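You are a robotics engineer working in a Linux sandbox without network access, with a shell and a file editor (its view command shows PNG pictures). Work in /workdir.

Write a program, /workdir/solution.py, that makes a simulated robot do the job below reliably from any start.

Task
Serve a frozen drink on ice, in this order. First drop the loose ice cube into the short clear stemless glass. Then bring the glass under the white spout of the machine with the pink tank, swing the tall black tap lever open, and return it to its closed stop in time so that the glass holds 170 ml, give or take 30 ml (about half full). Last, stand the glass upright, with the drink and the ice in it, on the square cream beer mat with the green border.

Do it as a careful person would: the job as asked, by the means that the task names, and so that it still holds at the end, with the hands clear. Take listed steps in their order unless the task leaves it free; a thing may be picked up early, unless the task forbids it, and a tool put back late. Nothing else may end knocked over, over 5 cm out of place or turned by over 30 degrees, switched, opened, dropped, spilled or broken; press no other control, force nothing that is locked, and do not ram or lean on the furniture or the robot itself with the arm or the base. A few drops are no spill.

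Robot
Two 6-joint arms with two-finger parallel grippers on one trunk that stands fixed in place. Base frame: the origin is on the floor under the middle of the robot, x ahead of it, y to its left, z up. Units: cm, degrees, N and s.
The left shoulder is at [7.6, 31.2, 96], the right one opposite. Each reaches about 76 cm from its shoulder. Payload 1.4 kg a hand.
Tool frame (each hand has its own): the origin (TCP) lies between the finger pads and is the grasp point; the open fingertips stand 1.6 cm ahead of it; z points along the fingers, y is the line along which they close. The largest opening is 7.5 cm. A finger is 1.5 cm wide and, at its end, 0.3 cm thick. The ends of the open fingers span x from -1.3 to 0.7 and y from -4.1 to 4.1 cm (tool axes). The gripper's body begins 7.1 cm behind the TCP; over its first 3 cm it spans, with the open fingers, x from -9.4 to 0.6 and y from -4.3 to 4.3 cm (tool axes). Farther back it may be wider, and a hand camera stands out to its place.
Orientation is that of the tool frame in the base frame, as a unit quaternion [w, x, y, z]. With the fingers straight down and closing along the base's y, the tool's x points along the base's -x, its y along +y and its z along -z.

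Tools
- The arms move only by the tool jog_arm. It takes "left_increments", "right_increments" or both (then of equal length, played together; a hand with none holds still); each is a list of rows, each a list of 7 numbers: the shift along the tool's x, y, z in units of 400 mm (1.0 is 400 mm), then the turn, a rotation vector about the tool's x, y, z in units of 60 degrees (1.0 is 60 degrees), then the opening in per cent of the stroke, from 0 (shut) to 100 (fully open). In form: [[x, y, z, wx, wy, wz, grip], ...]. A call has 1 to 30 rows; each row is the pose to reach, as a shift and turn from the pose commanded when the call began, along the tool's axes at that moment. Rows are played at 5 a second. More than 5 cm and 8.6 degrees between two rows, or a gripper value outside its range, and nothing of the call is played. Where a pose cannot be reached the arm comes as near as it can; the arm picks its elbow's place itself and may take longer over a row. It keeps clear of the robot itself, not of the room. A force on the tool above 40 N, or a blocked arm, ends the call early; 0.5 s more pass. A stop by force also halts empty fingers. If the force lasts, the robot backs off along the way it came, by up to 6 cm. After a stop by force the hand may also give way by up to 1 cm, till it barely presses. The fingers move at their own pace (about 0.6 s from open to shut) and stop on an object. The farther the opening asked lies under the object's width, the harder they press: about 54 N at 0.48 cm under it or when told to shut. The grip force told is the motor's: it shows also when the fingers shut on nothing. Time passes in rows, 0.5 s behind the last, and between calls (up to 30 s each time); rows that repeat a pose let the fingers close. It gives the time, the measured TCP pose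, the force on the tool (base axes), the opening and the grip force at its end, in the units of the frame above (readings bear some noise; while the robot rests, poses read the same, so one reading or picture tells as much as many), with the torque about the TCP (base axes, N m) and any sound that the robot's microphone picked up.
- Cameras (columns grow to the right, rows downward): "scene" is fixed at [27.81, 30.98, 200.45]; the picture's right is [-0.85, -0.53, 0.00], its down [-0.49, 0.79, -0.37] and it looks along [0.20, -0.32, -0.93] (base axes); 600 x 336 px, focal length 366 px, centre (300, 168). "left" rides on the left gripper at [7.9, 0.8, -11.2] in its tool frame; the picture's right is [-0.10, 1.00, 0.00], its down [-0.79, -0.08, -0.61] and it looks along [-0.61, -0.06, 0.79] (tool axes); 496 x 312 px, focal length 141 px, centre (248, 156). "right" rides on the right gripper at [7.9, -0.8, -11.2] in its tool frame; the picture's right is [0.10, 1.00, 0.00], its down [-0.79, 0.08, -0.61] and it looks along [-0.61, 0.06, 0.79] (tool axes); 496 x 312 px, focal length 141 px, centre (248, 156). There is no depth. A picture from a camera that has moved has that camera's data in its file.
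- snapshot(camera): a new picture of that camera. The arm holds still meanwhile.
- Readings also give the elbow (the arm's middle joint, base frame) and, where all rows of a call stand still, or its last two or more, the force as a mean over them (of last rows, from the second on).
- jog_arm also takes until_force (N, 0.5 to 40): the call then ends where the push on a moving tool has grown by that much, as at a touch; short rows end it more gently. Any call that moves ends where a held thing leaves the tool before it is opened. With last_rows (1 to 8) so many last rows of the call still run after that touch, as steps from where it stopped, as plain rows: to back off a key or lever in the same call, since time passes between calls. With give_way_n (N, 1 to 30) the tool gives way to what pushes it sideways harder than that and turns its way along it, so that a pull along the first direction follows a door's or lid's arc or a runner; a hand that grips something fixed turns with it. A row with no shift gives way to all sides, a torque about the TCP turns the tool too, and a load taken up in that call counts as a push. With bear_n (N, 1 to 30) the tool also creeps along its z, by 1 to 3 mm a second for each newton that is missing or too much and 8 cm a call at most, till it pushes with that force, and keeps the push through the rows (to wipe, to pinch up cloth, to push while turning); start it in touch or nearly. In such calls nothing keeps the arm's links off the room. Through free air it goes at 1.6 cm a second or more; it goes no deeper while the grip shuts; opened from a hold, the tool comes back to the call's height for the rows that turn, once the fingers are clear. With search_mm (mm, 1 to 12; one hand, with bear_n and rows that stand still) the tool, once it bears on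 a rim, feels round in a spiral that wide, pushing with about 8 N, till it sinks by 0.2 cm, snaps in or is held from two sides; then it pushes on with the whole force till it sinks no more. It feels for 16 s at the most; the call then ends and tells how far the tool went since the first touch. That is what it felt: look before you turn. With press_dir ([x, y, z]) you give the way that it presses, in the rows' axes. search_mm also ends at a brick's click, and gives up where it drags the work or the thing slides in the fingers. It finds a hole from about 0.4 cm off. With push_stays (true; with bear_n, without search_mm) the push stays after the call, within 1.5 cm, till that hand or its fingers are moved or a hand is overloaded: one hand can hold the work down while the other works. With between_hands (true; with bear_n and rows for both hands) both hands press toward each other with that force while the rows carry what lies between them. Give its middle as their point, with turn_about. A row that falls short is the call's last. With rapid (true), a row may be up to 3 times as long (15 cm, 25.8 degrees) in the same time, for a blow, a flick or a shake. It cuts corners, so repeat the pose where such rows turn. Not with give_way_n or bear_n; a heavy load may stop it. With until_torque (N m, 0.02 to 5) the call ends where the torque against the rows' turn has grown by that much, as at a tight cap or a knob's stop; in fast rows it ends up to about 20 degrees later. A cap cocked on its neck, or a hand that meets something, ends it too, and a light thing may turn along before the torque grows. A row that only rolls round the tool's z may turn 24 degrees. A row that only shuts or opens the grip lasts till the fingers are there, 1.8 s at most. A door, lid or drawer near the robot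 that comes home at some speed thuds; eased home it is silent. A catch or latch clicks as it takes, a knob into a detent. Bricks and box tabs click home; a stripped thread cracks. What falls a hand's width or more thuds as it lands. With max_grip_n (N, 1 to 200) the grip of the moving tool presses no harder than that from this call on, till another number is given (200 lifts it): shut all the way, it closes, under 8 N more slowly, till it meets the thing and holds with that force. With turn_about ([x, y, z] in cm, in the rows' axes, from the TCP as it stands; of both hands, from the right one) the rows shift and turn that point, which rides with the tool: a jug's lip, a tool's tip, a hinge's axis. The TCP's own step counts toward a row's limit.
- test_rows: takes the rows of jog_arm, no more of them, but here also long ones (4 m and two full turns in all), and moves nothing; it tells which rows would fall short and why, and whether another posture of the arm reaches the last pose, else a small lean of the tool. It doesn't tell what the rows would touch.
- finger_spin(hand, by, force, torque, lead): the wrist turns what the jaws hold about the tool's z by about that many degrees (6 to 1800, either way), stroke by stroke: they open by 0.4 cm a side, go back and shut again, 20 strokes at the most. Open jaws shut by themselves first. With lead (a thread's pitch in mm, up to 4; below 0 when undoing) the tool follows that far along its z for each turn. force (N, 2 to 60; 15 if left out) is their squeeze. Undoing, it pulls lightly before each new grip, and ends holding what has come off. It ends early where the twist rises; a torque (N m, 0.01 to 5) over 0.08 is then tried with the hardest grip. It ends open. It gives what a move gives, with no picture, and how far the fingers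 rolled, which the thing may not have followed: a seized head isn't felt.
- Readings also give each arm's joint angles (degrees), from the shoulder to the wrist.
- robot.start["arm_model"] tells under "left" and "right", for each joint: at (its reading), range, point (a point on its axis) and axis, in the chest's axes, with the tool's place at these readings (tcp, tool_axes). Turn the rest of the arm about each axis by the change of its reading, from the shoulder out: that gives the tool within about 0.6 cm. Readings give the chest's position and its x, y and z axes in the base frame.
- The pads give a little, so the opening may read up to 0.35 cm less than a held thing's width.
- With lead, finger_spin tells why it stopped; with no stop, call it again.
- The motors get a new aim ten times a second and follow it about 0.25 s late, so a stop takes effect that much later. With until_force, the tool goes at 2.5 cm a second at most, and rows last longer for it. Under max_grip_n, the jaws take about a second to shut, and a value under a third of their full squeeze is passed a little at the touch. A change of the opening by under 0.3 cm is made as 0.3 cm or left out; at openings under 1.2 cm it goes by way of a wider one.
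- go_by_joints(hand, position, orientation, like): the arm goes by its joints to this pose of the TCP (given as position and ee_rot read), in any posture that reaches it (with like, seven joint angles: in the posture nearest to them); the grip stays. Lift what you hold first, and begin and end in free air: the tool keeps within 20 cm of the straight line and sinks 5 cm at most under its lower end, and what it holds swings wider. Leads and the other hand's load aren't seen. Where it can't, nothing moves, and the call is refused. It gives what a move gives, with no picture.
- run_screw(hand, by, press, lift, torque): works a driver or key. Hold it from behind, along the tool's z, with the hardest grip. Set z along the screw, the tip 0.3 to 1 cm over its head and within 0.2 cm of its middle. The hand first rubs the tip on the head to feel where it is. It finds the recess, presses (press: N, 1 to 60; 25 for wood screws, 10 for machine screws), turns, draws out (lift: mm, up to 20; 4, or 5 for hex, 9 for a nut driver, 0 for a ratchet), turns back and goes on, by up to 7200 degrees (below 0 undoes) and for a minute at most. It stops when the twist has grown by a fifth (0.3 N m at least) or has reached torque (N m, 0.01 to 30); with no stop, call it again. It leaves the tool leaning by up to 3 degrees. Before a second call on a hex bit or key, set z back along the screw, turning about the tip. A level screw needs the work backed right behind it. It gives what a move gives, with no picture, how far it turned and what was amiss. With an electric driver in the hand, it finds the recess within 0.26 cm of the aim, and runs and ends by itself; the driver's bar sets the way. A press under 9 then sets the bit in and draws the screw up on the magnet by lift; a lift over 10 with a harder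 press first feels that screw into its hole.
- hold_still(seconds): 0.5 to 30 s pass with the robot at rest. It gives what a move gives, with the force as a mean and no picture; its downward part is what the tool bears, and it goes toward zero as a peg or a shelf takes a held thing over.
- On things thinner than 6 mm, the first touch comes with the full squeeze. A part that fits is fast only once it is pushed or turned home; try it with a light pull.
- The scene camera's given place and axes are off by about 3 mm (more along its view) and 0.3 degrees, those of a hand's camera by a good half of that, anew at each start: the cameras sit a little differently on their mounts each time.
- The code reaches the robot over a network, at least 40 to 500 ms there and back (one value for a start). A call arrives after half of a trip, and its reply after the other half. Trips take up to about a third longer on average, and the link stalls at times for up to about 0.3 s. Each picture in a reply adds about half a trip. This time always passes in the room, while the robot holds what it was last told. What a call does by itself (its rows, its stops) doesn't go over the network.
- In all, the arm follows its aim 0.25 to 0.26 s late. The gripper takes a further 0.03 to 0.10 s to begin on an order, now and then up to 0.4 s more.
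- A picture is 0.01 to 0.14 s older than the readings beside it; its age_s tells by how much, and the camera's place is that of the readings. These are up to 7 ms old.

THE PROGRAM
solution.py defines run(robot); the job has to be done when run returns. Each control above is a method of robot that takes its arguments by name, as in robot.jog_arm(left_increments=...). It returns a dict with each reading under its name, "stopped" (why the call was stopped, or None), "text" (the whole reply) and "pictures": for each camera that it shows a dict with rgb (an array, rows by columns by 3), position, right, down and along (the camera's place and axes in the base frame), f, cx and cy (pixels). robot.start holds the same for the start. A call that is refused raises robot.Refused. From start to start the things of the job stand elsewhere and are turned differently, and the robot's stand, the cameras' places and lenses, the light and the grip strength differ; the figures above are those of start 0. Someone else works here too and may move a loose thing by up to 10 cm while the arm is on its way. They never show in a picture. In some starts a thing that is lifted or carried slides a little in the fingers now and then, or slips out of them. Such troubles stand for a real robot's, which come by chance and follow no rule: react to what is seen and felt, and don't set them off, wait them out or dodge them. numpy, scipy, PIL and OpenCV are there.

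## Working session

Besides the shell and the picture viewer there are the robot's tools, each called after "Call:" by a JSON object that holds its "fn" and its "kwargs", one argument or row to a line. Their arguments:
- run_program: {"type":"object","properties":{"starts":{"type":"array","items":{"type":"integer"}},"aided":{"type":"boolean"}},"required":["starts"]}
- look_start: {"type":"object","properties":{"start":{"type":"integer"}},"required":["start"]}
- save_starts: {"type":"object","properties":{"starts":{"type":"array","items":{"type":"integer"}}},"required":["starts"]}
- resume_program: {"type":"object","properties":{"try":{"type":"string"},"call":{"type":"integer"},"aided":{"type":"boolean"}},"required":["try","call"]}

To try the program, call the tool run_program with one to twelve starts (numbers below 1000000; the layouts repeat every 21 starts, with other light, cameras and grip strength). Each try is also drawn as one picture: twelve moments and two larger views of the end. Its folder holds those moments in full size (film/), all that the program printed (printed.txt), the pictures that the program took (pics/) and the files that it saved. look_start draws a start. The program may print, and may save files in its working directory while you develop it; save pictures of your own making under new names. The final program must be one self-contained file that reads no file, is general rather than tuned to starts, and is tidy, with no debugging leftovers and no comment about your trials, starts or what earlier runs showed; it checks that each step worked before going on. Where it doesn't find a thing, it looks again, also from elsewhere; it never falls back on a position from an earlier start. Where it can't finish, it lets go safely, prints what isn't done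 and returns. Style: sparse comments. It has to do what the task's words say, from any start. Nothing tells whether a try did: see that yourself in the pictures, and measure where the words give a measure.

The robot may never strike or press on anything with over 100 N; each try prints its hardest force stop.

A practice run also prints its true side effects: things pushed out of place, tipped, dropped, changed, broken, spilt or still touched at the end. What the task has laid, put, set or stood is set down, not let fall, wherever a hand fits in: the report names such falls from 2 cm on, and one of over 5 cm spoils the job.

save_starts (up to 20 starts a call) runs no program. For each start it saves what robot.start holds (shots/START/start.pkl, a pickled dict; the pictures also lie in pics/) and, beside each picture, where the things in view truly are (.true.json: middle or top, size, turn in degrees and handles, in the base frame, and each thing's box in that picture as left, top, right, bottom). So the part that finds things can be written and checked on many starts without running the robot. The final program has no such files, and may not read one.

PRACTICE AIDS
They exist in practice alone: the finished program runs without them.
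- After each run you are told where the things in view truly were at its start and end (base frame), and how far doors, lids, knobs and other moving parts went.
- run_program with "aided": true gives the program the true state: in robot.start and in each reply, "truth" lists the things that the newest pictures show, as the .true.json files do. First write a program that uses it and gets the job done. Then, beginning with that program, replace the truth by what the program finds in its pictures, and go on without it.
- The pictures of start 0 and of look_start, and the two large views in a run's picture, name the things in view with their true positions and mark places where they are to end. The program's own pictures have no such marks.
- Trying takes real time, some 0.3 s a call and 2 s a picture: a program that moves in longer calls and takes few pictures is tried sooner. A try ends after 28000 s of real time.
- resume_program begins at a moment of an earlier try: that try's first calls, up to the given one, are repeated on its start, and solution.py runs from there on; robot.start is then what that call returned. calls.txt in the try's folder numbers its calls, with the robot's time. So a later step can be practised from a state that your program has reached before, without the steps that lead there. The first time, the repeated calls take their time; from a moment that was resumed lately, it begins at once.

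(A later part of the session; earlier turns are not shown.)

Call:
{"fn": "run_program", "kwargs": {
  "starts": [142,143,144,145,146,147,148,149,150,151,152,153]
}}

```text
start 142: the program ran to its end; ended at 308 s after 174 calls; force stops 0; side effects: none; picture: runs/051_start142/film.png
truly, at the start (base frame, cm): ice cube middle [57.0, 25.1, 91.2], turned -114.0 degrees; juice glass middle [49.3, -16.4, 94.6], turned -18.0 degrees; beer mat middle [59.4, 11.0, 90.1], turned 31.0 degrees; wine valve stopper middle [50.7, 33.0, 91.5], turned 90.0 degrees; wine valve stopper middle [60.7, 33.0, 91.5], turned 90.0 degrees; finished riesling bottle middle [55.0, 45.0, 105.1], turned -90.0 degrees; frozen drink machine stir switch middle [66.3, -21.5, 109.4], turned to -20.0 degrees (shut -20.0, open 20.0); tongs middle [55.5, 65.3, 91.5], turned 100.0 degrees; mixer cabinet left door middle [48.9, 28.7, 47.0], turned to 0.0 degrees (shut 0.0, open 100.0); frozen drink tap middle [59.2, -29.0, 126.5], turned to -0.0 degrees (shut 0.0, open 35.0)
truly, at the end (base frame, cm): juice glass middle [60.7, 11.6, 94.8], turned 4.0 degrees; beer mat middle [59.6, 11.2, 90.1], turned 31.0 degrees; finished riesling bottle middle [55.0, 45.0, 105.1], turned -90.0 degrees; wine valve stopper middle [50.7, 33.0, 91.5], turned 90.0 degrees; frozen drink tap middle [59.2, -29.0, 126.5], turned to -0.0 degrees (shut 0.0, open 35.0); wine valve stopper middle [60.7, 33.0, 91.5], turned 90.0 degrees; frozen drink machine stir switch middle [66.3, -21.5, 109.4], turned to -20.0 degrees (shut -20.0, open 20.0); glass froster frost button middle [76.7, 41.0, 115.2], slid to -0.0 (shut 0.0, open 0.3)
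truly, parts that move: frozen drink machine stir switch turns from -20 (shut) to 20 (open) degrees: -20 at the start, -20 to -20 on the way, -20 at the end; mixer cabinet left door turns from 0 (shut) to 100 (open) degrees: 0 at the start, 0 to 0 on the way, 0 at the end; frozen drink tap turns from 0 (shut) to 35 (open) degrees: -0 at the start, -0 to 35 on the way, -0 at the end; frozen drink machine chill switch turns from -20 (shut) to 20 (open) degrees: -20 at the start, -20 to -20 on the way, -20 at the end; wine dispenser red wine button slides from 0 (shut) to 3 (open) mm: -0 at the start, -0 to -0 on the way, -0 at the end; soda carbonator head slides from 0 (shut) to 40 (open) mm: 1.2 at the start, 1.2 to 1.2 on the way, 1.2 at the end; glass froster frost button slides from 0 (shut) to 3 (open) mm: -0 at the start, -0 to -0 on the way, -0 at the end; ice crusher crank turns from 0 (shut) to 360 (open) degrees: -0 at the start, -0 to -0 on the way, -0 at the end
Setback: the glass is not where it was
Served about 174 ml on ice.

start 143: the program ran to its end; ended at 301 s after 173 calls; force stops 0; side effects: none; picture: runs/051_start143/film.png
truly, at the start (base frame, cm): ice cube middle [57.8, 19.4, 91.2], turned -9.0 degrees; juice glass middle [57.7, -10.6, 94.6], turned -96.0 degrees; beer mat middle [51.9, 3.3, 90.1], turned -133.0 degrees; wine valve stopper middle [51.1, 33.0, 91.5], turned 90.0 degrees; wine valve stopper middle [61.1, 33.0, 91.5], turned 90.0 degrees; finished riesling bottle middle [55.0, 45.0, 105.1], turned -90.0 degrees; frozen drink machine chill switch middle [66.3, -36.5, 109.4], turned to -20.0 degrees (shut -20.0, open 20.0); lid middle [55.0, 45.0, 119.5], turned -90.0 degrees; tongs middle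 [55.5, 65.3, 91.5], turned 100.0 degrees; mixer cabinet left door middle [48.9, 28.7, 47.0], turned to 0.0 degrees (shut 0.0, open 100.0); frozen drink tap middle [59.2, -29.0, 126.5], turned to -0.0 degrees (shut 0.0, open 35.0)
truly, at the end (base frame, cm): juice glass middle [52.7, 3.9, 94.8], turned -80.0 degrees; beer mat middle [52.1, 3.4, 90.1], turned -133.0 degrees; lid middle [55.0, 45.0, 119.5], turned -90.0 degrees; finished riesling bottle middle [55.0, 45.0, 105.1], turned -90.0 degrees; wine valve stopper middle [51.1, 33.0, 91.5], turned 90.0 degrees; frozen drink tap middle [59.2, -29.0, 126.5], turned to -0.0 degrees (shut 0.0, open 35.0); frozen drink machine chill switch middle [66.3, -36.5, 109.4], turned to -20.0 degrees (shut -20.0, open 20.0); wine valve stopper middle [61.1, 33.0, 91.5], turned 90.0 degrees; wine dispenser red wine button middle [67.3, -55.5, 113.8], slid to -0.0 (shut 0.0, open 0.3); glass froster frost button middle [77.1, 41.0, 115.2], slid to -0.0 (shut 0.0, open 0.3)
truly, parts that move: frozen drink machine chill switch turns from -20 (shut) to 20 (open) degrees: -20 at the start, -20 to -20 on the way, -20 at the end; mixer cabinet left door turns from 0 (shut) to 100 (open) degrees: 0 at the start, 0 to 0 on the way, 0 at the end; frozen drink tap turns from 0 (shut) to 35 (open) degrees: -0 at the start, -0 to 35 on the way, -0 at the end; frozen drink machine stir switch turns from -20 (shut) to 20 (open) degrees: -20 at the start, -20 to -20 on the way, -20 at the end; wine dispenser red wine button slides from 0 (shut) to 3 (open) mm: -0 at the start, -0 to -0 on the way, -0 at the end; glass froster frost button slides from 0 (shut) to 3 (open) mm: -0 at the start, -0 to -0 on the way, -0 at the end; soda carbonator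 head slides from 0 (shut) to 40 (open) mm: 1.2 at the start, 1.2 to 1.2 on the way, 1.2 at the end; wine dispenser size dial turns from 0 (shut) to 120 (open) degrees: 60 at the start, 60 to 60 on the way, 60 at the end
Served about 177 ml on ice.

start 144: the program ran to its end; ended at 447 s after 238 calls; force stops 0; side effects: none; picture: runs/051_start144/film.png
truly, at the start (base frame, cm): ice cube middle [56.9, 16.9, 91.2], turned 43.0 degrees; juice glass middle [68.7, -5.8, 94.6], turned 137.0 degrees; beer mat middle [65.2, 8.4, 90.1], turned -95.0 degrees; finished riesling bottle middle [60.0, 45.0, 105.1], turned -90.0 degrees; wine valve stopper middle [76.3, 33.0, 91.5], turned 90.0 degrees; frozen drink machine chill switch middle [71.3, -36.5, 109.4], turned to -20.0 degrees (shut -20.0, open 20.0); frozen drink machine stir switch middle [71.3, -21.5, 109.4], turned to -20.0 degrees (shut -20.0, open 20.0); lid middle [60.0, 45.0, 119.5], turned -90.0 degrees; tongs middle [60.5, 65.3, 91.5], turned 100.0 degrees; mixer cabinet left door middle [53.9, 28.7, 47.0], turned to 0.0 degrees (shut 0.0, open 100.0)
truly, at the end (base frame, cm): juice glass middle [65.4, 7.8, 94.8], turned 155.0 degrees; beer mat middle [65.5, 8.3, 90.1], turned -95.0 degrees; finished riesling bottle middle [60.0, 45.0, 105.1], turned -90.0 degrees; lid middle [60.0, 45.0, 119.5], turned -90.0 degrees; frozen drink tap middle [64.2, -29.0, 126.5], turned to -0.0 degrees (shut 0.0, open 35.0); wine valve stopper middle [66.3, 33.0, 91.5], turned 90.0 degrees; frozen drink machine chill switch middle [71.3, -36.5, 109.4], turned to -20.0 degrees (shut -20.0, open 20.0); frozen drink machine stir switch middle [71.3, -21.5, 109.4], turned to -20.0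 degrees (shut -20.0, open 20.0); wine dispenser red wine button middle [72.3, -55.5, 113.8], slid to -0.0 (shut 0.0, open 0.3); wine valve stopper middle [76.3, 33.0, 91.5], turned 90.0 degrees
truly, parts that move: frozen drink machine chill switch turns from -20 (shut) to 20 (open) degrees: -20 at the start, -20 to -20 on the way, -20 at the end; frozen drink machine stir switch turns from -20 (shut) to 20 (open) degrees: -20 at the start, -20 to -20 on the way, -20 at the end; mixer cabinet left door turns from 0 (shut) to 100 (open) degrees: 0 at the start, 0 to 0 on the way, 0 at the end; frozen drink tap turns from 0 (shut) to 35 (open) degrees: -0 at the start, -0 to 31.4 on the way, -0 at the end; wine dispenser red wine button slides from 0 (shut) to 3 (open) mm: -0 at the start, -0 to -0 on the way, -0 at the end; soda carbonator head slides from 0 (shut) to 40 (open) mm: 1.2 at the start, 1.2 to 1.2 on the way, 1.2 at the end; wine vacuum pump head slides from 0 (shut) to 40 (open) mm: 0.2 at the start, 0.2 to 0.2 on the way, 0.2 at the end; wine dispenser size dial turns from 0 (shut) to 120 (open) degrees: 60 at the start, 60 to 60 on the way, 60 at the end
Served about 165 ml on ice.

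start 145: the program ran to its end; ended at 345 s after 209 calls; force stops 0; side effects: none; picture: runs/051_start145/film.png
truly, at the start (base frame, cm): ice cube middle [47.2, 30.3, 91.2], turned -100.0 degrees; juice glass middle [58.1, 1.5, 94.6], turned 121.0 degrees; beer mat middle [61.3, 19.7, 90.1], turned -122.0 degrees; finished riesling bottle middle [55.0, 55.0, 105.1], turned -90.0 degrees; wine valve stopper middle [56.0, 39.1, 91.5], turned 90.0 degrees; tongs middle [55.5, 75.3, 91.5], turned 100.0 degrees; frozen drink machine stir switch middle [66.3, -11.5, 109.4], turned to -20.0 degrees (shut -20.0, open 20.0); wine valve stopper middle [66.0, 39.1, 91.5], turned 90.0 degrees; cup cabinet top drawer middle [63.5, -55.0, 69.2], slid to 0.0 (shut 0.0, open 38.0); lid middle [55.0, 55.0, 119.5], turned -90.0 degrees; wine dispenser red wine button middle [67.3, -45.5, 113.8], slid to -0.0 (shut 0.0, open 0.3); frozen drink tap middle [59.2, -19.0, 126.5], turned to -0.0 degrees (shut 0.0, open 35.0)
truly, at the end (base frame, cm): juice glass middle [61.8, 19.2, 94.8], turned 142.0 degrees; beer mat middle [61.3, 19.7, 90.1], turned -121.0 degrees; wine valve stopper middle [56.0, 39.1, 91.5], turned 90.0 degrees; lid middle [55.0, 55.0, 119.5], turned -90.0 degrees; finished riesling bottle middle [55.0, 55.0, 105.1], turned -90.0 degrees; frozen drink machine chill switch middle [66.3, -26.5, 109.4], turned to -20.0 degrees (shut -20.0, open 20.0); frozen drink tap middle [59.2, -19.0, 126.5], turned to -0.0 degrees (shut 0.0, open 35.0); wine dispenser red wine button middle [67.3, -45.5, 113.8], slid to -0.0 (shut 0.0, open 0.3); wine valve stopper middle [66.0, 39.1, 91.5], turned 90.0 degrees; frozen drink machine stir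 switch middle [66.3, -11.5, 109.4], turned to -20.0 degrees (shut -20.0, open 20.0); wine dispenser size dial middle [66.2, -62.0, 118.5], turned to 60.0 degrees (shut 0.0, open 120.0)
truly, parts that move: frozen drink machine stir switch turns from -20 (shut) to 20 (open) degrees: -20 at the start, -20 to -20 on the way, -20 at the end; cup cabinet top drawer slides from 0 (shut) to 380 (open) mm: 0 at the start, 0 to 0 on the way, 0 at the end; wine dispenser red wine button slides from 0 (shut) to 3 (open) mm: -0 at the start, -0 to -0 on the way, -0 at the end; frozen drink tap turns from 0 (shut) to 35 (open) degrees: -0 at the start, -0 to 30.8 on the way, -0 at the end; frozen drink machine chill switch turns from -20 (shut) to 20 (open) degrees: -20 at the start, -20 to -20 on the way, -20 at the end; wine dispenser size dial turns from 0 (shut) to 120 (open) degrees: 60 at the start, 60 to 60 on the way, 60 at the end; soda carbonator head slides from 0 (shut) to 40 (open) mm: 1.2 at the start, 1.2 to 1.2 on the way, 1.2 at the end; glass froster frost button slides from 0 (shut) to 3 (open) mm: -0 at the start, -0 to -0 on the way, -0 at the end
Served about 167 ml on ice.

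start 146: the program ran to its end; ended at 323 s after 185 calls; force stops 0; side effects: none; picture: runs/051_start146/film.png
truly, at the start (base frame, cm): ice cube middle [65.1, 27.2, 91.2], turned 147.0 degrees; juice glass middle [52.2, 7.0, 94.6], turned -60.0 degrees; beer mat middle [65.0, 10.0, 90.1], turned 11.0 degrees; wine valve stopper middle [56.0, 38.3, 91.5], turned 90.0 degrees; wine valve stopper middle [66.0, 38.3, 91.5], turned 90.0 degrees; finished riesling bottle middle [55.0, 55.0, 105.1], turned -90.0 degrees; frozen drink machine chill switch middle [66.3, -26.5, 109.4], turned to -20.0 degrees (shut -20.0, open 20.0); frozen drink machine stir switch middle [66.3, -11.5, 109.4], turned to -20.0 degrees (shut -20.0, open 20.0); cup cabinet top drawer middle [63.5, -55.0, 69.2], slid to 0.0 (shut 0.0, open 38.0); lid middle [55.0, 55.0, 119.5], turned -90.0 degrees; mixer cabinet left door middle [48.9, 38.7, 47.0], turned to 0.0 degrees (shut 0.0, open 100.0); frozen drink tap middle [59.2, -19.0, 126.5], turned to -0.0 degrees (shut 0.0, open 35.0)
truly, at the end (base frame, cm): juice glass middle [64.9, 9.7, 94.8], turned -53.0 degrees; beer mat middle [65.1, 9.9, 90.1], turned 11.0 degrees; wine valve stopper middle [56.0, 38.3, 91.5], turned 90.0 degrees; lid middle [55.0, 55.0, 119.5], turned -90.0 degrees; finished riesling bottle middle [55.0, 55.0, 105.1], turned -90.0 degrees; frozen drink machine chill switch middle [66.3, -26.5, 109.4], turned to -20.0 degrees (shut -20.0, open 20.0); frozen drink tap middle [59.2, -19.0, 126.5], turned to -0.0 degrees (shut 0.0, open 35.0); wine dispenser red wine button middle [67.3, -45.5, 113.8], slid to -0.0 (shut 0.0, open 0.3); wine valve stopper middle [66.0, 38.3,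 91.5], turned 90.0 degrees; frozen drink machine stir switch middle [66.3, -11.5, 109.4], turned to -20.0 degrees (shut -20.0, open 20.0); wine dispenser size dial middle [66.2, -62.0, 118.5], turned to 60.0 degrees (shut 0.0, open 120.0)
truly, parts that move: frozen drink machine chill switch turns from -20 (shut) to 20 (open) degrees: -20 at the start, -20 to -20 on the way, -20 at the end; frozen drink machine stir switch turns from -20 (shut) to 20 (open) degrees: -20 at the start, -20 to -20 on the way, -20 at the end; cup cabinet top drawer slides from 0 (shut) to 380 (open) mm: 0 at the start, 0 to 0 on the way, 0 at the end; mixer cabinet left door turns from 0 (shut) to 100 (open) degrees: 0 at the start, 0 to 0 on the way, 0 at the end; frozen drink tap turns from 0 (shut) to 35 (open) degrees: -0 at the start, -0 to 35 on the way, -0 at the end; wine dispenser red wine button slides from 0 (shut) to 3 (open) mm: -0 at the start, -0 to -0 on the way, -0 at the end; wine dispenser size dial turns from 0 (shut) to 120 (open) degrees: 60 at the start, 60 to 60 on the way, 60 at the end; soda carbonator head slides from 0 (shut) to 40 (open) mm: 1.2 at the start, 1.2 to 1.2 on the way, 1.2 at the end
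Served about 178 ml on ice.

start 147: the program ran to its end; ended at 392 s after 238 calls; force stops 0; side effects: none; picture: runs/051_start147/film.png
truly, at the start (base frame, cm): ice cube middle [46.6, 26.1, 91.2], turned -70.0 degrees; juice glass middle [54.0, -4.7, 94.6], turned -44.0 degrees; beer mat middle [61.4, 15.0, 90.1], turned 112.0 degrees; finished riesling bottle middle [55.0, 50.0, 105.1], turned -90.0 degrees; tongs middle [55.5, 70.3, 91.5], turned 100.0 degrees; wine valve stopper middle [59.7, 38.0, 91.5], turned 90.0 degrees; frozen drink machine stir switch middle [66.3, -16.5, 109.4], turned to -20.0 degrees (shut -20.0, open 20.0); lid middle [55.0, 50.0, 119.5], turned -90.0 degrees; wine valve stopper middle [69.7, 38.0, 91.5], turned 90.0 degrees; wine dispenser red wine button middle [67.3, -50.5, 113.8], slid to -0.0 (shut 0.0, open 0.3); cutlery cabinet top drawer middle [65.4, 77.5, 74.4], slid to 0.0 (shut 0.0, open 38.0); cup cabinet top drawer middle [63.5, -60.0, 69.2], slid to 0.0 (shut 0.0, open 38.0); frozen drink tap middle [59.2, -24.0, 126.5], turned to -0.0 degrees (shut 0.0, open 35.0)
truly, at the end (base frame, cm): juice glass middle [61.3, 14.7, 94.8], turned -21.0 degrees; beer mat middle [61.4, 15.0, 90.1], turned 112.0 degrees; lid middle [55.0, 50.0, 119.5], turned -90.0 degrees; finished riesling bottle middle [55.0, 50.0, 105.1], turned -90.0 degrees; frozen drink tap middle [59.2, -24.0, 126.5], turned to -0.0 degrees (shut 0.0, open 35.0); frozen drink machine chill switch middle [66.3, -31.5, 109.4], turned to -20.0 degrees (shut -20.0, open 20.0); wine valve stopper middle [59.7, 38.0, 91.5], turned 90.0 degrees; frozen drink machine stir switch middle [66.3, -16.5, 109.4], turned to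 -20.0 degrees (shut -20.0, open 20.0); wine dispenser red wine button middle [67.3, -50.5, 113.8], slid to -0.0 (shut 0.0, open 0.3); wine valve stopper middle [69.7, 38.0, 91.5], turned 90.0 degrees
truly, parts that move: frozen drink machine stir switch turns from -20 (shut) to 20 (open) degrees: -20 at the start, -20 to -20 on the way, -20 at the end; wine dispenser red wine button slides from 0 (shut) to 3 (open) mm: -0 at the start, -0 to -0 on the way, -0 at the end; cutlery cabinet top drawer slides from 0 (shut) to 380 (open) mm: 0 at the start, 0 to 0 on the way, 0 at the end; cup cabinet top drawer slides from 0 (shut) to 380 (open) mm: 0 at the start, 0 to 0 on the way, 0 at the end; frozen drink tap turns from 0 (shut) to 35 (open) degrees: -0 at the start, -0 to 31.4 on the way, -0 at the end; frozen drink machine chill switch turns from -20 (shut) to 20 (open) degrees: -20 at the start, -20 to -20 on the way, -20 at the end; soda carbonator head slides from 0 (shut) to 40 (open) mm: 1.2 at the start, 1.2 to 1.2 on the way, 1.2 at the end; wine vacuum pump head slides from 0 (shut) to 40 (open) mm: 0.2 at the start, 0.2 to 0.2 on the way, 0.2 at the end
Setback: the ice cube is not where it was
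Setback: the ice cube is not where it was
Served about 172 ml on ice.

start 148: the program ran to its end; ended at 376 s after 215 calls; force stops 0; side effects: none; picture: runs/051_start148/film.png
truly, at the start (base frame, cm): ice cube middle [64.6, 20.6, 91.2], turned -109.0 degrees; juice glass middle [69.3, -12.5, 94.6], turned -59.0 degrees; beer mat middle [60.4, 3.4, 90.1], turned -115.0 degrees; finished riesling bottle middle [55.0, 40.0, 105.1], turned -90.0 degrees; wine valve stopper middle [62.1, 28.0, 91.5], turned 90.0 degrees; wine valve stopper middle [72.1, 28.0, 91.5], turned 90.0 degrees; tongs middle [55.5, 60.3, 91.5], turned 100.0 degrees; lid middle [55.0, 40.0, 119.5], turned -90.0 degrees; frozen drink tap middle [59.2, -34.0, 126.5], turned to -0.0 degrees (shut 0.0, open 35.0); mixer cabinet left door middle [48.9, 23.7, 47.0], turned to 0.0 degrees (shut 0.0, open 100.0); mixer cabinet right door middle [48.9, -18.7, 47.0], turned to 0.0 degrees (shut 0.0, open 100.0)
truly, at the end (base frame, cm): juice glass middle [61.2, 3.8, 94.8], turned -40.0 degrees; beer mat middle [60.5, 3.4, 90.1], turned -115.0 degrees; lid middle [55.0, 40.0, 119.5], turned -90.0 degrees; finished riesling bottle middle [55.0, 40.0, 105.1], turned -90.0 degrees; frozen drink tap middle [59.2, -34.0, 126.5], turned to -0.0 degrees (shut 0.0, open 35.0); wine valve stopper middle [62.1, 28.0, 91.5], turned 90.0 degrees; tongs middle [55.5, 60.3, 91.5], turned 100.0 degrees; wine valve stopper middle [72.1, 28.0, 91.5], turned 90.0 degrees
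truly, parts that move: frozen drink tap turns from 0 (shut) to 35 (open) degrees: -0 at the start, -0 to 28.5 on the way, -0 at the end; mixer cabinet left door turns from 0 (shut) to 100 (open) degrees: 0 at the start, 0 to 0 on the way, 0 at the end; mixer cabinet right door turns from 0 (shut) to 100 (open) degrees: 0 at the start, 0 to 0 on the way, 0 at the end; frozen drink machine stir switch turns from -20 (shut) to 20 (open) degrees: -20 at the start, -20 to -20 on the way, -20 at the end; frozen drink machine chill switch turns from -20 (shut) to 20 (open) degrees: -20 at the start, -20 to -20 on the way, -20 at the end; wine dispenser red wine button slides from 0 (shut) to 3 (open) mm: -0 at the start, -0 to -0 on the way, -0 at the end; soda carbonator head slides from 0 (shut) to 40 (open) mm: 1.2 at the start, 1.2 to 1.2 on the way, 1.2 at the end; wine vacuum pump head slides from 0 (shut) to 40 (open) mm: 0.2 at the start, 0.2 to 0.2 on the way, 0.2 at the end
Served about 167 ml on ice.

start 149: the program ran to its end; ended at 363 s after 190 calls; force stops 0; side effects: none; picture: runs/051_start149/film.png
truly, at the start (base frame, cm): ice cube middle [50.9, 15.0, 91.2], turned 158.0 degrees; juice glass middle [49.6, -3.6, 94.6], turned -113.0 degrees; beer mat middle [60.9, 14.2, 90.1], turned 58.0 degrees; finished riesling bottle middle [55.0, 45.0, 105.1], turned -90.0 degrees; frozen drink machine chill switch middle [66.3, -36.5, 109.4], turned to -20.0 degrees (shut -20.0, open 20.0); frozen drink machine stir switch middle [66.3, -21.5, 109.4], turned to -20.0 degrees (shut -20.0, open 20.0); lid middle [55.0, 45.0, 119.5], turned -90.0 degrees; tongs middle [55.5, 65.3, 91.5], turned 100.0 degrees; mixer cabinet left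 door middle [48.9, 28.7, 47.0], turned to 0.0 degrees (shut 0.0, open 100.0); frozen drink tap middle [59.2, -29.0, 126.5], turned to -0.0 degrees (shut 0.0, open 35.0)
truly, at the end (base frame, cm): juice glass middle [61.2, 14.0, 94.8], turned -100.0 degrees; beer mat middle [60.9, 14.2, 90.1], turned 58.0 degrees; finished riesling bottle middle [55.0, 45.0, 105.1], turned -90.0 degrees; lid middle [55.0, 45.0, 119.5], turned -90.0 degrees; frozen drink tap middle [59.2, -29.0, 126.5], turned to -0.0 degrees (shut 0.0, open 35.0); wine valve stopper middle [58.4, 33.0, 91.5], turned 90.0 degrees; frozen drink machine chill switch middle [66.3, -36.5, 109.4], turned to -20.0 degrees (shut -20.0, open 20.0); frozen drink machine stir switch middle [66.3, -21.5, 109.4], turned to -20.0 degrees (shut -20.0, open 20.0); wine dispenser red wine button middle [67.3, -55.5, 113.8], slid to -0.0 (shut 0.0, open 0.3); glass froster frost button middle [74.4, 41.0, 115.2], slid to -0.0 (shut 0.0, open 0.3)
truly, parts that move: frozen drink machine chill switch turns from -20 (shut) to 20 (open) degrees: -20 at the start, -20 to -20 on the way, -20 at the end; frozen drink machine stir switch turns from -20 (shut) to 20 (open) degrees: -20 at the start, -20 to -20 on the way, -20 at the end; mixer cabinet left door turns from 0 (shut) to 100 (open) degrees: 0 at the start, 0 to 0 on the way, 0 at the end; frozen drink tap turns from 0 (shut) to 35 (open) degrees: -0 at the start, -0 to 29.8 on the way, -0 at the end; glass froster frost button slides from 0 (shut) to 3 (open) mm: -0 at the start, -0 to -0 on the way, -0 at the end; soda carbonator head slides from 0 (shut) to 40 (open) mm: 1.2 at the start, 1.2 to 1.2 on the way, 1.2 at the end; wine dispenser red wine button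 slides from 0 (shut) to 3 (open) mm: -0 at the start, -0 to -0 on the way, -0 at the end; soda carbonator gas button slides from 0 (shut) to 3 (open) mm: -0 at the start, -0 to -0 on the way, -0 at the end
Served about 163 ml on ice.

start 150: the program ran to its end; ended at 490 s after 338 calls; force stops 0; side effects: juice glass tipped; spilled 147 ml or g; juice glass was dropped, not set down; something was spilt; picture: runs/051_start150/film.png
truly, at the start (base frame, cm): ice cube middle [48.5, 15.5, 91.2], turned -65.0 degrees; juice glass middle [49.6, 3.8, 94.6], turned 86.0 degrees; beer mat middle [64.8, 1.0, 90.1], turned 44.0 degrees; wine valve stopper middle [56.0, 37.4, 91.5], turned 90.0 degrees; wine valve stopper middle [66.0, 37.4, 91.5], turned 90.0 degrees; finished riesling bottle middle [55.0, 55.0, 105.1], turned -90.0 degrees; frozen drink machine stir switch middle [66.3, -11.5, 109.4], turned to -20.0 degrees (shut -20.0, open 20.0); cup cabinet top drawer middle [63.5, -55.0, 69.2], slid to 0.0 (shut 0.0, open 38.0); lid middle [55.0, 55.0, 119.5], turned -90.0 degrees; mixer cabinet left door middle [48.9, 38.7, 47.0], turned to 0.0 degrees (shut 0.0, open 100.0); frozen drink tap middle [59.2, -19.0, 126.5], turned to -0.0 degrees (shut 0.0, open 35.0)
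truly, at the end (base frame, cm): juice glass middle [58.9, -3.6, 93.8], turned 18.0 degrees; beer mat middle [64.8, 1.0, 90.1], turned 44.0 degrees; wine valve stopper middle [56.0, 37.4, 91.5], turned 90.0 degrees; lid middle [55.0, 55.0, 119.5], turned -90.0 degrees; finished riesling bottle middle [55.0, 55.0, 105.1], turned -90.0 degrees; frozen drink machine chill switch middle [66.3, -26.5, 109.4], turned to -20.0 degrees (shut -20.0, open 20.0); frozen drink tap middle [59.2, -19.0, 126.5], turned to -0.0 degrees (shut 0.0, open 35.0); wine dispenser red wine button middle [67.3, -45.5, 113.8], slid to -0.0 (shut 0.0, open 0.3); wine valve stopper middle [66.0, 37.4, 91.5], turned 90.0 degrees; frozen drink machine stir switch middle [66.3, -11.5, 109.4], turned to -20.0 degrees (shut -20.0, open 20.0)
truly, parts that move: frozen drink machine stir switch turns from -20 (shut) to 20 (open) degrees: -20 at the start, -20 to -20 on the way, -20 at the end; cup cabinet top drawer slides from 0 (shut) to 380 (open) mm: 0 at the start, 0 to 0 on the way, 0 at the end; mixer cabinet left door turns from 0 (shut) to 100 (open) degrees: 0 at the start, 0 to 0 on the way, 0 at the end; frozen drink tap turns from 0 (shut) to 35 (open) degrees: -0 at the start, -0 to 31.7 on the way, -0 at the end; frozen drink machine chill switch turns from -20 (shut) to 20 (open) degrees: -20 at the start, -20 to -20 on the way, -20 at the end; wine dispenser red wine button slides from 0 (shut) to 3 (open) mm: -0 at the start, -0 to -0 on the way, -0 at the end; wine dispenser size dial turns from 0 (shut) to 120 (open) degrees: 60 at the start, 60 to 60 on the way, 60 at the end; soda carbonator head slides from 0 (shut) to 40 (open) mm: 1.2 at the start, 1.2 to 1.2 on the way, 1.2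 at the end
Setback: the right arm stopped in row 6 (right hand): the held thing left the tool; the commanded pose is now the measured one
Setback: the glass is not where it was
Setback: the glass is not to be seen
Setback: the glass is not to be seen
Setback: the glass is not to be seen
Setback: the glass is not to be seen
Setback: the glass is not to be seen
Setback: the glass is not to be seen
Not done: stand the glass on the mat

start 151: the program ran to its end; ended at 356 s after 211 calls; force stops 0; side effects: none; picture: runs/051_start151/film.png
truly, at the start (base frame, cm): ice cube middle [62.6, 27.1, 91.2], turned 142.0 degrees; juice glass middle [55.1, 15.5, 94.6], turned -145.0 degrees; beer mat middle [69.4, 18.1, 90.1], turned 105.0 degrees; wine valve stopper middle [60.1, 43.0, 91.5], turned 90.0 degrees; finished riesling bottle middle [55.0, 55.0, 105.1], turned -90.0 degrees; wine valve stopper middle [70.1, 43.0, 91.5], turned 90.0 degrees; frozen drink machine chill switch middle [66.3, -26.5, 109.4], turned to -20.0 degrees (shut -20.0, open 20.0); frozen drink machine stir switch middle [66.3, -11.5, 109.4], turned to -20.0 degrees (shut -20.0, open 20.0); cup cabinet top drawer middle [63.5, -55.0, 69.2], slid to 0.0 (shut 0.0, open 38.0); lid middle [55.0, 55.0, 119.5], turned -90.0 degrees; mixer cabinet left door middle [48.9, 38.7, 47.0], turned to 0.0 degrees (shut 0.0, open 100.0); frozen drink tap middle [59.2, -19.0, 126.5], turned to -0.0 degrees (shut 0.0, open 35.0)
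truly, at the end (base frame, cm): juice glass middle [69.7, 17.8, 94.8], turned -137.0 degrees; beer mat middle [69.6, 18.1, 90.1], turned 106.0 degrees; lid middle [55.0, 55.0, 119.5], turned -90.0 degrees; finished riesling bottle middle [55.0, 55.0, 105.1], turned -90.0 degrees; frozen drink machine chill switch middle [66.3, -26.5, 109.4], turned to -20.0 degrees (shut -20.0, open 20.0); frozen drink tap middle [59.2, -19.0, 126.5], turned to -0.0 degrees (shut 0.0, open 35.0); wine dispenser red wine button middle [67.3, -45.5, 113.8], slid to -0.0 (shut 0.0, open 0.3); frozen drink machine stir switch middle [66.3, -11.5, 109.4], turned to -20.0 degrees (shut -20.0, open 20.0); wine valve stopper middle [70.1, 43.0, 91.5], turned 90.0 degrees
truly, parts that move: frozen drink machine chill switch turns from -20 (shut) to 20 (open) degrees: -20 at the start, -20 to -20 on the way, -20 at the end; frozen drink machine stir switch turns from -20 (shut) to 20 (open) degrees: -20 at the start, -20 to -20 on the way, -20 at the end; cup cabinet top drawer slides from 0 (shut) to 380 (open) mm: 0 at the start, 0 to 0 on the way, 0 at the end; mixer cabinet left door turns from 0 (shut) to 100 (open) degrees: 0 at the start, 0 to 0 on the way, 0 at the end; frozen drink tap turns from 0 (shut) to 35 (open) degrees: -0 at the start, -0 to 31.7 on the way, -0 at the end; wine dispenser size dial turns from 0 (shut) to 120 (open) degrees: 60 at the start, 60 to 60 on the way, 60 at the end; wine dispenser red wine button slides from 0 (shut) to 3 (open) mm: -0 at the start, -0 to -0 on the way, -0 at the end; glass froster frost button slides from 0 (shut) to 3 (open) mm: -0 at the start, -0 to -0 on the way, -0 at the end
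Served about 168 ml on ice.

start 152: the program ran to its end; ended at 385 s after 237 calls; force stops 0; side effects: none; picture: runs/051_start152/film.png
truly, at the start (base frame, cm): ice cube middle [62.7, 31.4, 91.2], turned -81.0 degrees; juice glass middle [65.2, -4.3, 94.6], turned 149.0 degrees; beer mat middle [57.5, 22.4, 90.1], turned -73.0 degrees; wine valve stopper middle [56.0, 41.1, 91.5], turned 90.0 degrees; finished riesling bottle middle [55.0, 50.0, 105.1], turned -90.0 degrees; wine valve stopper middle [66.0, 41.1, 91.5], turned 90.0 degrees; frozen drink machine stir switch middle [66.3, -16.5, 109.4], turned to -20.0 degrees (shut -20.0, open 20.0); lid middle [55.0, 50.0, 119.5], turned -90.0 degrees; tongs middle [55.5, 70.3, 91.5], turned 100.0 degrees; cup cabinet top drawer middle [63.5, -60.0, 69.2], slid to 0.0 (shut 0.0, open 38.0); frozen drink tap middle [59.2, -24.0, 126.5], turned to -0.0 degrees (shut 0.0, open 35.0); mixer cabinet left door middle [48.9, 33.7, 47.0], turned to 0.0 degrees (shut 0.0, open 100.0)
truly, at the end (base frame, cm): juice glass middle [57.2, 22.4, 94.8], turned 179.0 degrees; beer mat middle [57.6, 22.4, 90.1], turned -73.0 degrees; finished riesling bottle middle [55.0, 50.0, 105.1], turned -90.0 degrees; lid middle [55.0, 50.0, 119.5], turned -90.0 degrees; wine valve stopper middle [56.0, 41.1, 91.5], turned 90.0 degrees; frozen drink tap middle [59.2, -24.0, 126.5], turned to -0.0 degrees (shut 0.0, open 35.0); frozen drink machine chill switch middle [66.3, -31.5, 109.4], turned to -20.0 degrees (shut -20.0, open 20.0); frozen drink machine stir switch middle [66.3, -16.5, 109.4], turned to -20.0 degrees (shut -20.0, open 20.0); wine dispenser red wine button middle [67.3, -50.5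, 113.8], slid to -0.0 (shut 0.0, open 0.3); wine valve stopper middle [66.0, 41.1, 91.5], turned 90.0 degrees
truly, parts that move: frozen drink machine stir switch turns from -20 (shut) to 20 (open) degrees: -20 at the start, -20 to -20 on the way, -20 at the end; cup cabinet top drawer slides from 0 (shut) to 380 (open) mm: 0 at the start, 0 to 0 on the way, 0 at the end; frozen drink tap turns from 0 (shut) to 35 (open) degrees: -0 at the start, -0 to 34 on the way, -0 at the end; mixer cabinet left door turns from 0 (shut) to 100 (open) degrees: 0 at the start, 0 to 0 on the way, 0 at the end; frozen drink machine chill switch turns from -20 (shut) to 20 (open) degrees: -20 at the start, -20 to -20 on the way, -20 at the end; wine dispenser red wine button slides from 0 (shut) to 3 (open) mm: -0 at the start, -0 to -0 on the way, -0 at the end; soda carbonator head slides from 0 (shut) to 40 (open) mm: 1.2 at the start, 1.2 to 1.2 on the way, 1.2 at the end; wine dispenser size dial turns from 0 (shut) to 120 (open) degrees: 60 at the start, 60 to 60 on the way, 60 at the end
Served about 165 ml on ice.

start 153: the program ran to its end; ended at 334 s after 200 calls; force stops 0; side effects: none; picture: runs/051_start153/film.png
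truly, at the start (base frame, cm): ice cube middle [54.1, 10.6, 91.2], turned 45.0 degrees; juice glass middle [54.8, 3.1, 94.6], turned -91.0 degrees; beer mat middle [67.7, 10.6, 90.1], turned -89.0 degrees; wine valve stopper middle [56.0, 28.4, 91.5], turned 90.0 degrees; finished riesling bottle middle [55.0, 45.0, 105.1], turned -90.0 degrees; wine valve stopper middle [66.0, 28.4, 91.5], turned 90.0 degrees; tongs middle [55.5, 65.3, 91.5], turned 100.0 degrees; mixer cabinet left door middle [48.9, 28.7, 47.0], turned to 0.0 degrees (shut 0.0, open 100.0); frozen drink tap middle [59.2, -29.0, 126.5], turned to -0.0 degrees (shut 0.0, open 35.0)
truly, at the end (base frame, cm): juice glass middle [68.1, 10.0, 94.8], turned -76.0 degrees; beer mat middle [67.9, 10.6, 90.1], turned -89.0 degrees; wine valve stopper middle [56.0, 28.4, 91.5], turned 90.0 degrees; frozen drink tap middle [59.2, -29.0, 126.5], turned to -0.0 degrees (shut 0.0, open 35.0); frozen drink machine chill switch middle [66.3, -36.5, 109.4], turned to -20.0 degrees (shut -20.0, open 20.0); frozen drink machine stir switch middle [66.3, -21.5, 109.4], turned to -20.0 degrees (shut -20.0, open 20.0); wine valve stopper middle [66.0, 28.4, 91.5], turned 90.0 degrees; wine dispenser red wine button middle [67.3, -55.5, 113.8], slid to -0.0 (shut 0.0, open 0.3)
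truly, parts that move: mixer cabinet left door turns from 0 (shut) to 100 (open) degrees: 0 at the start, 0 to 0 on the way, 0 at the end; frozen drink tap turns from 0 (shut) to 35 (open) degrees: -0 at the start, -0 to 33.7 on the way, -0 at the end; frozen drink machine chill switch turns from -20 (shut) to 20 (open) degrees: -20 at the start, -20 to -20 on the way, -20 at the end; frozen drink machine stir switch turns from -20 (shut) to 20 (open) degrees: -20 at the start, -20 to -20 on the way, -20 at the end; wine dispenser red wine button slides from 0 (shut) to 3 (open) mm: -0 at the start, -0 to -0 on the way, -0 at the end; soda carbonator head slides from 0 (shut) to 40 (open) mm: 1.2 at the start, 1.2 to 1.2 on the way, 1.2 at the end; glass froster frost button slides from 0 (shut) to 3 (open) mm: -0 at the start, -0 to -0 on the way, -0 at the end; wine vacuum pump head slides from 0 (shut) to 40 (open) mm: 0.2 at the start, 0.2 to 0.2 on the way, 0.2 at the end
Served about 154 ml on ice.
```

View /workdir/runs/051_start150/film.png

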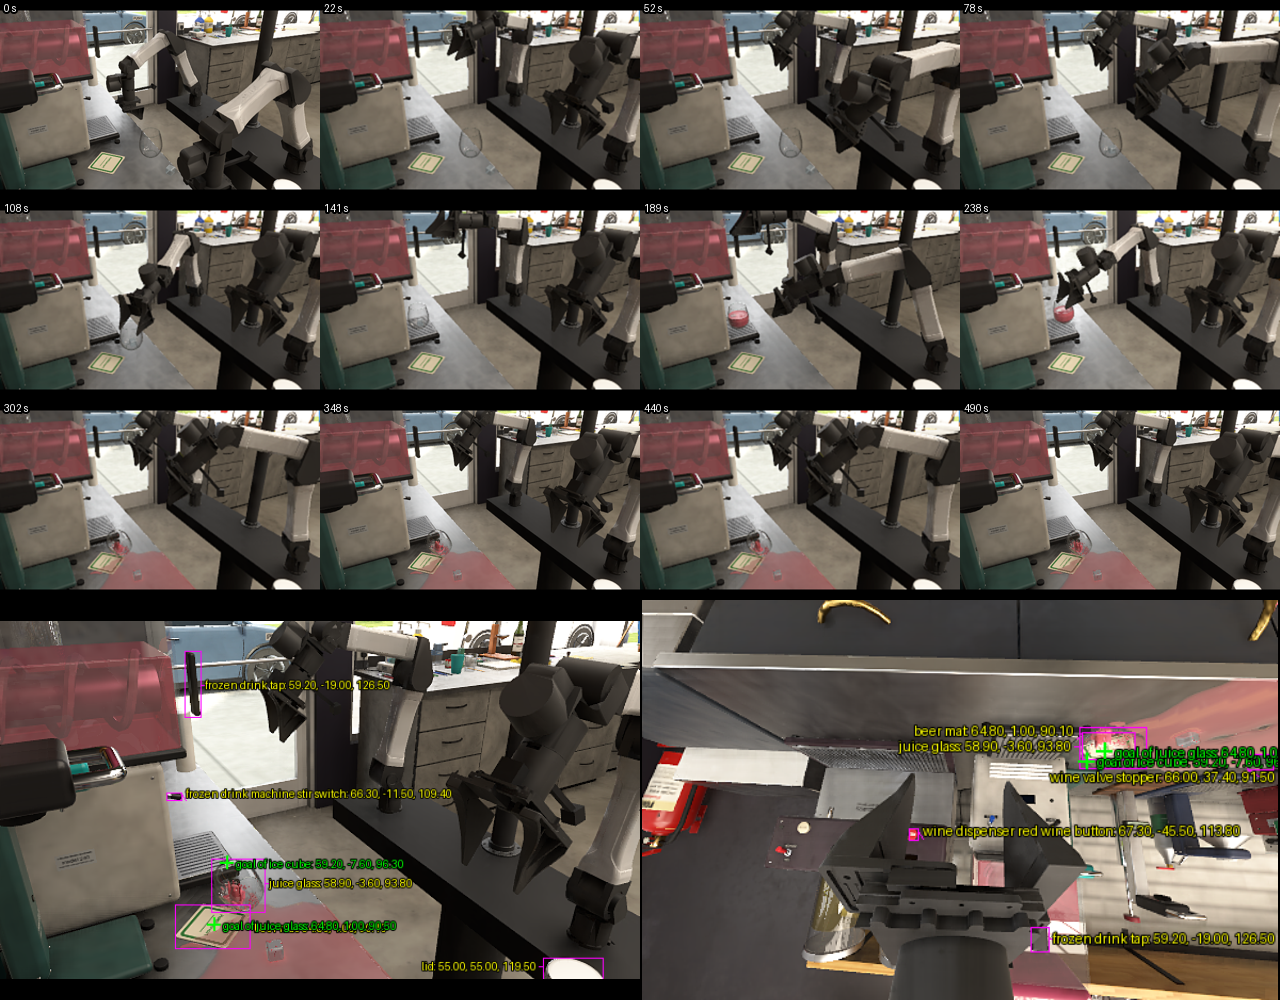

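```bash
cd /workdir; ls runs/051_start150 runs/051_start150/pics | head -30; sed -n 128,165p runs/051_start150/calls.txt | tr '\n' ';'; cat runs/051_start150/printed.txt | head -3
```

```text
runs/051_start150:
calls.txt
film
film.png
pics
printed.txt
solution.py

runs/051_start150/pics:
000_left.json
000_left.png
000_right.json
000_right.png
000_scene.json
000_scene.png
006_left.json
006_left.png
012_right.json
012_right.png
016_right.json
016_right.png
020_right.json
020_right.png
025_left.json
025_left.png
030_right.json
030_right.png
035_left.json
035_left.png
039_left.json
128 191.1 s jog_arm;129 193.3 s jog_arm;130 195.3 s hold_still;131 195.4 s snapshot;132 197.6 s hold_still;133 197.6 s snapshot;134 199.8 s hold_still;135 199.8 s snapshot;136 203.5 s jog_arm;137 207.1 s jog_arm;138 208.1 s hold_still;139 208.2 s snapshot;140 211.7 s jog_arm;141 215.5 s jog_arm;142 216.9 s jog_arm;143 217.9 s hold_still;144 218.0 s snapshot;145 220.5 s jog_arm;146 222.7 s jog_arm;147 223.7 s hold_still;148 223.8 s snapshot;149 226.1 s jog_arm;150 227.2 s hold_still;151 227.2 s snapshot;152 229.4 s jog_arm;153 230.8 s jog_arm;154 232.5 s jog_arm;155 235.3 s jog_arm;156 237.7 s jog_arm;157 240.4 s jog_arm;158 243.2 s jog_arm;159 245.5 s jog_arm;160 247.1 s jog_arm;161 249.4 s jog_arm;162 252.6 s jog_arm;163 253.4 s go_by_joints;164 256.1 s jog_arm;165 257.2 s hold_still;Setback: the right arm stopped in row 6 (right hand): the held thing left the tool; the commanded pose is now the measured one
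Setback: the glass is not where it was
Setback: the glass is not to be seen
```

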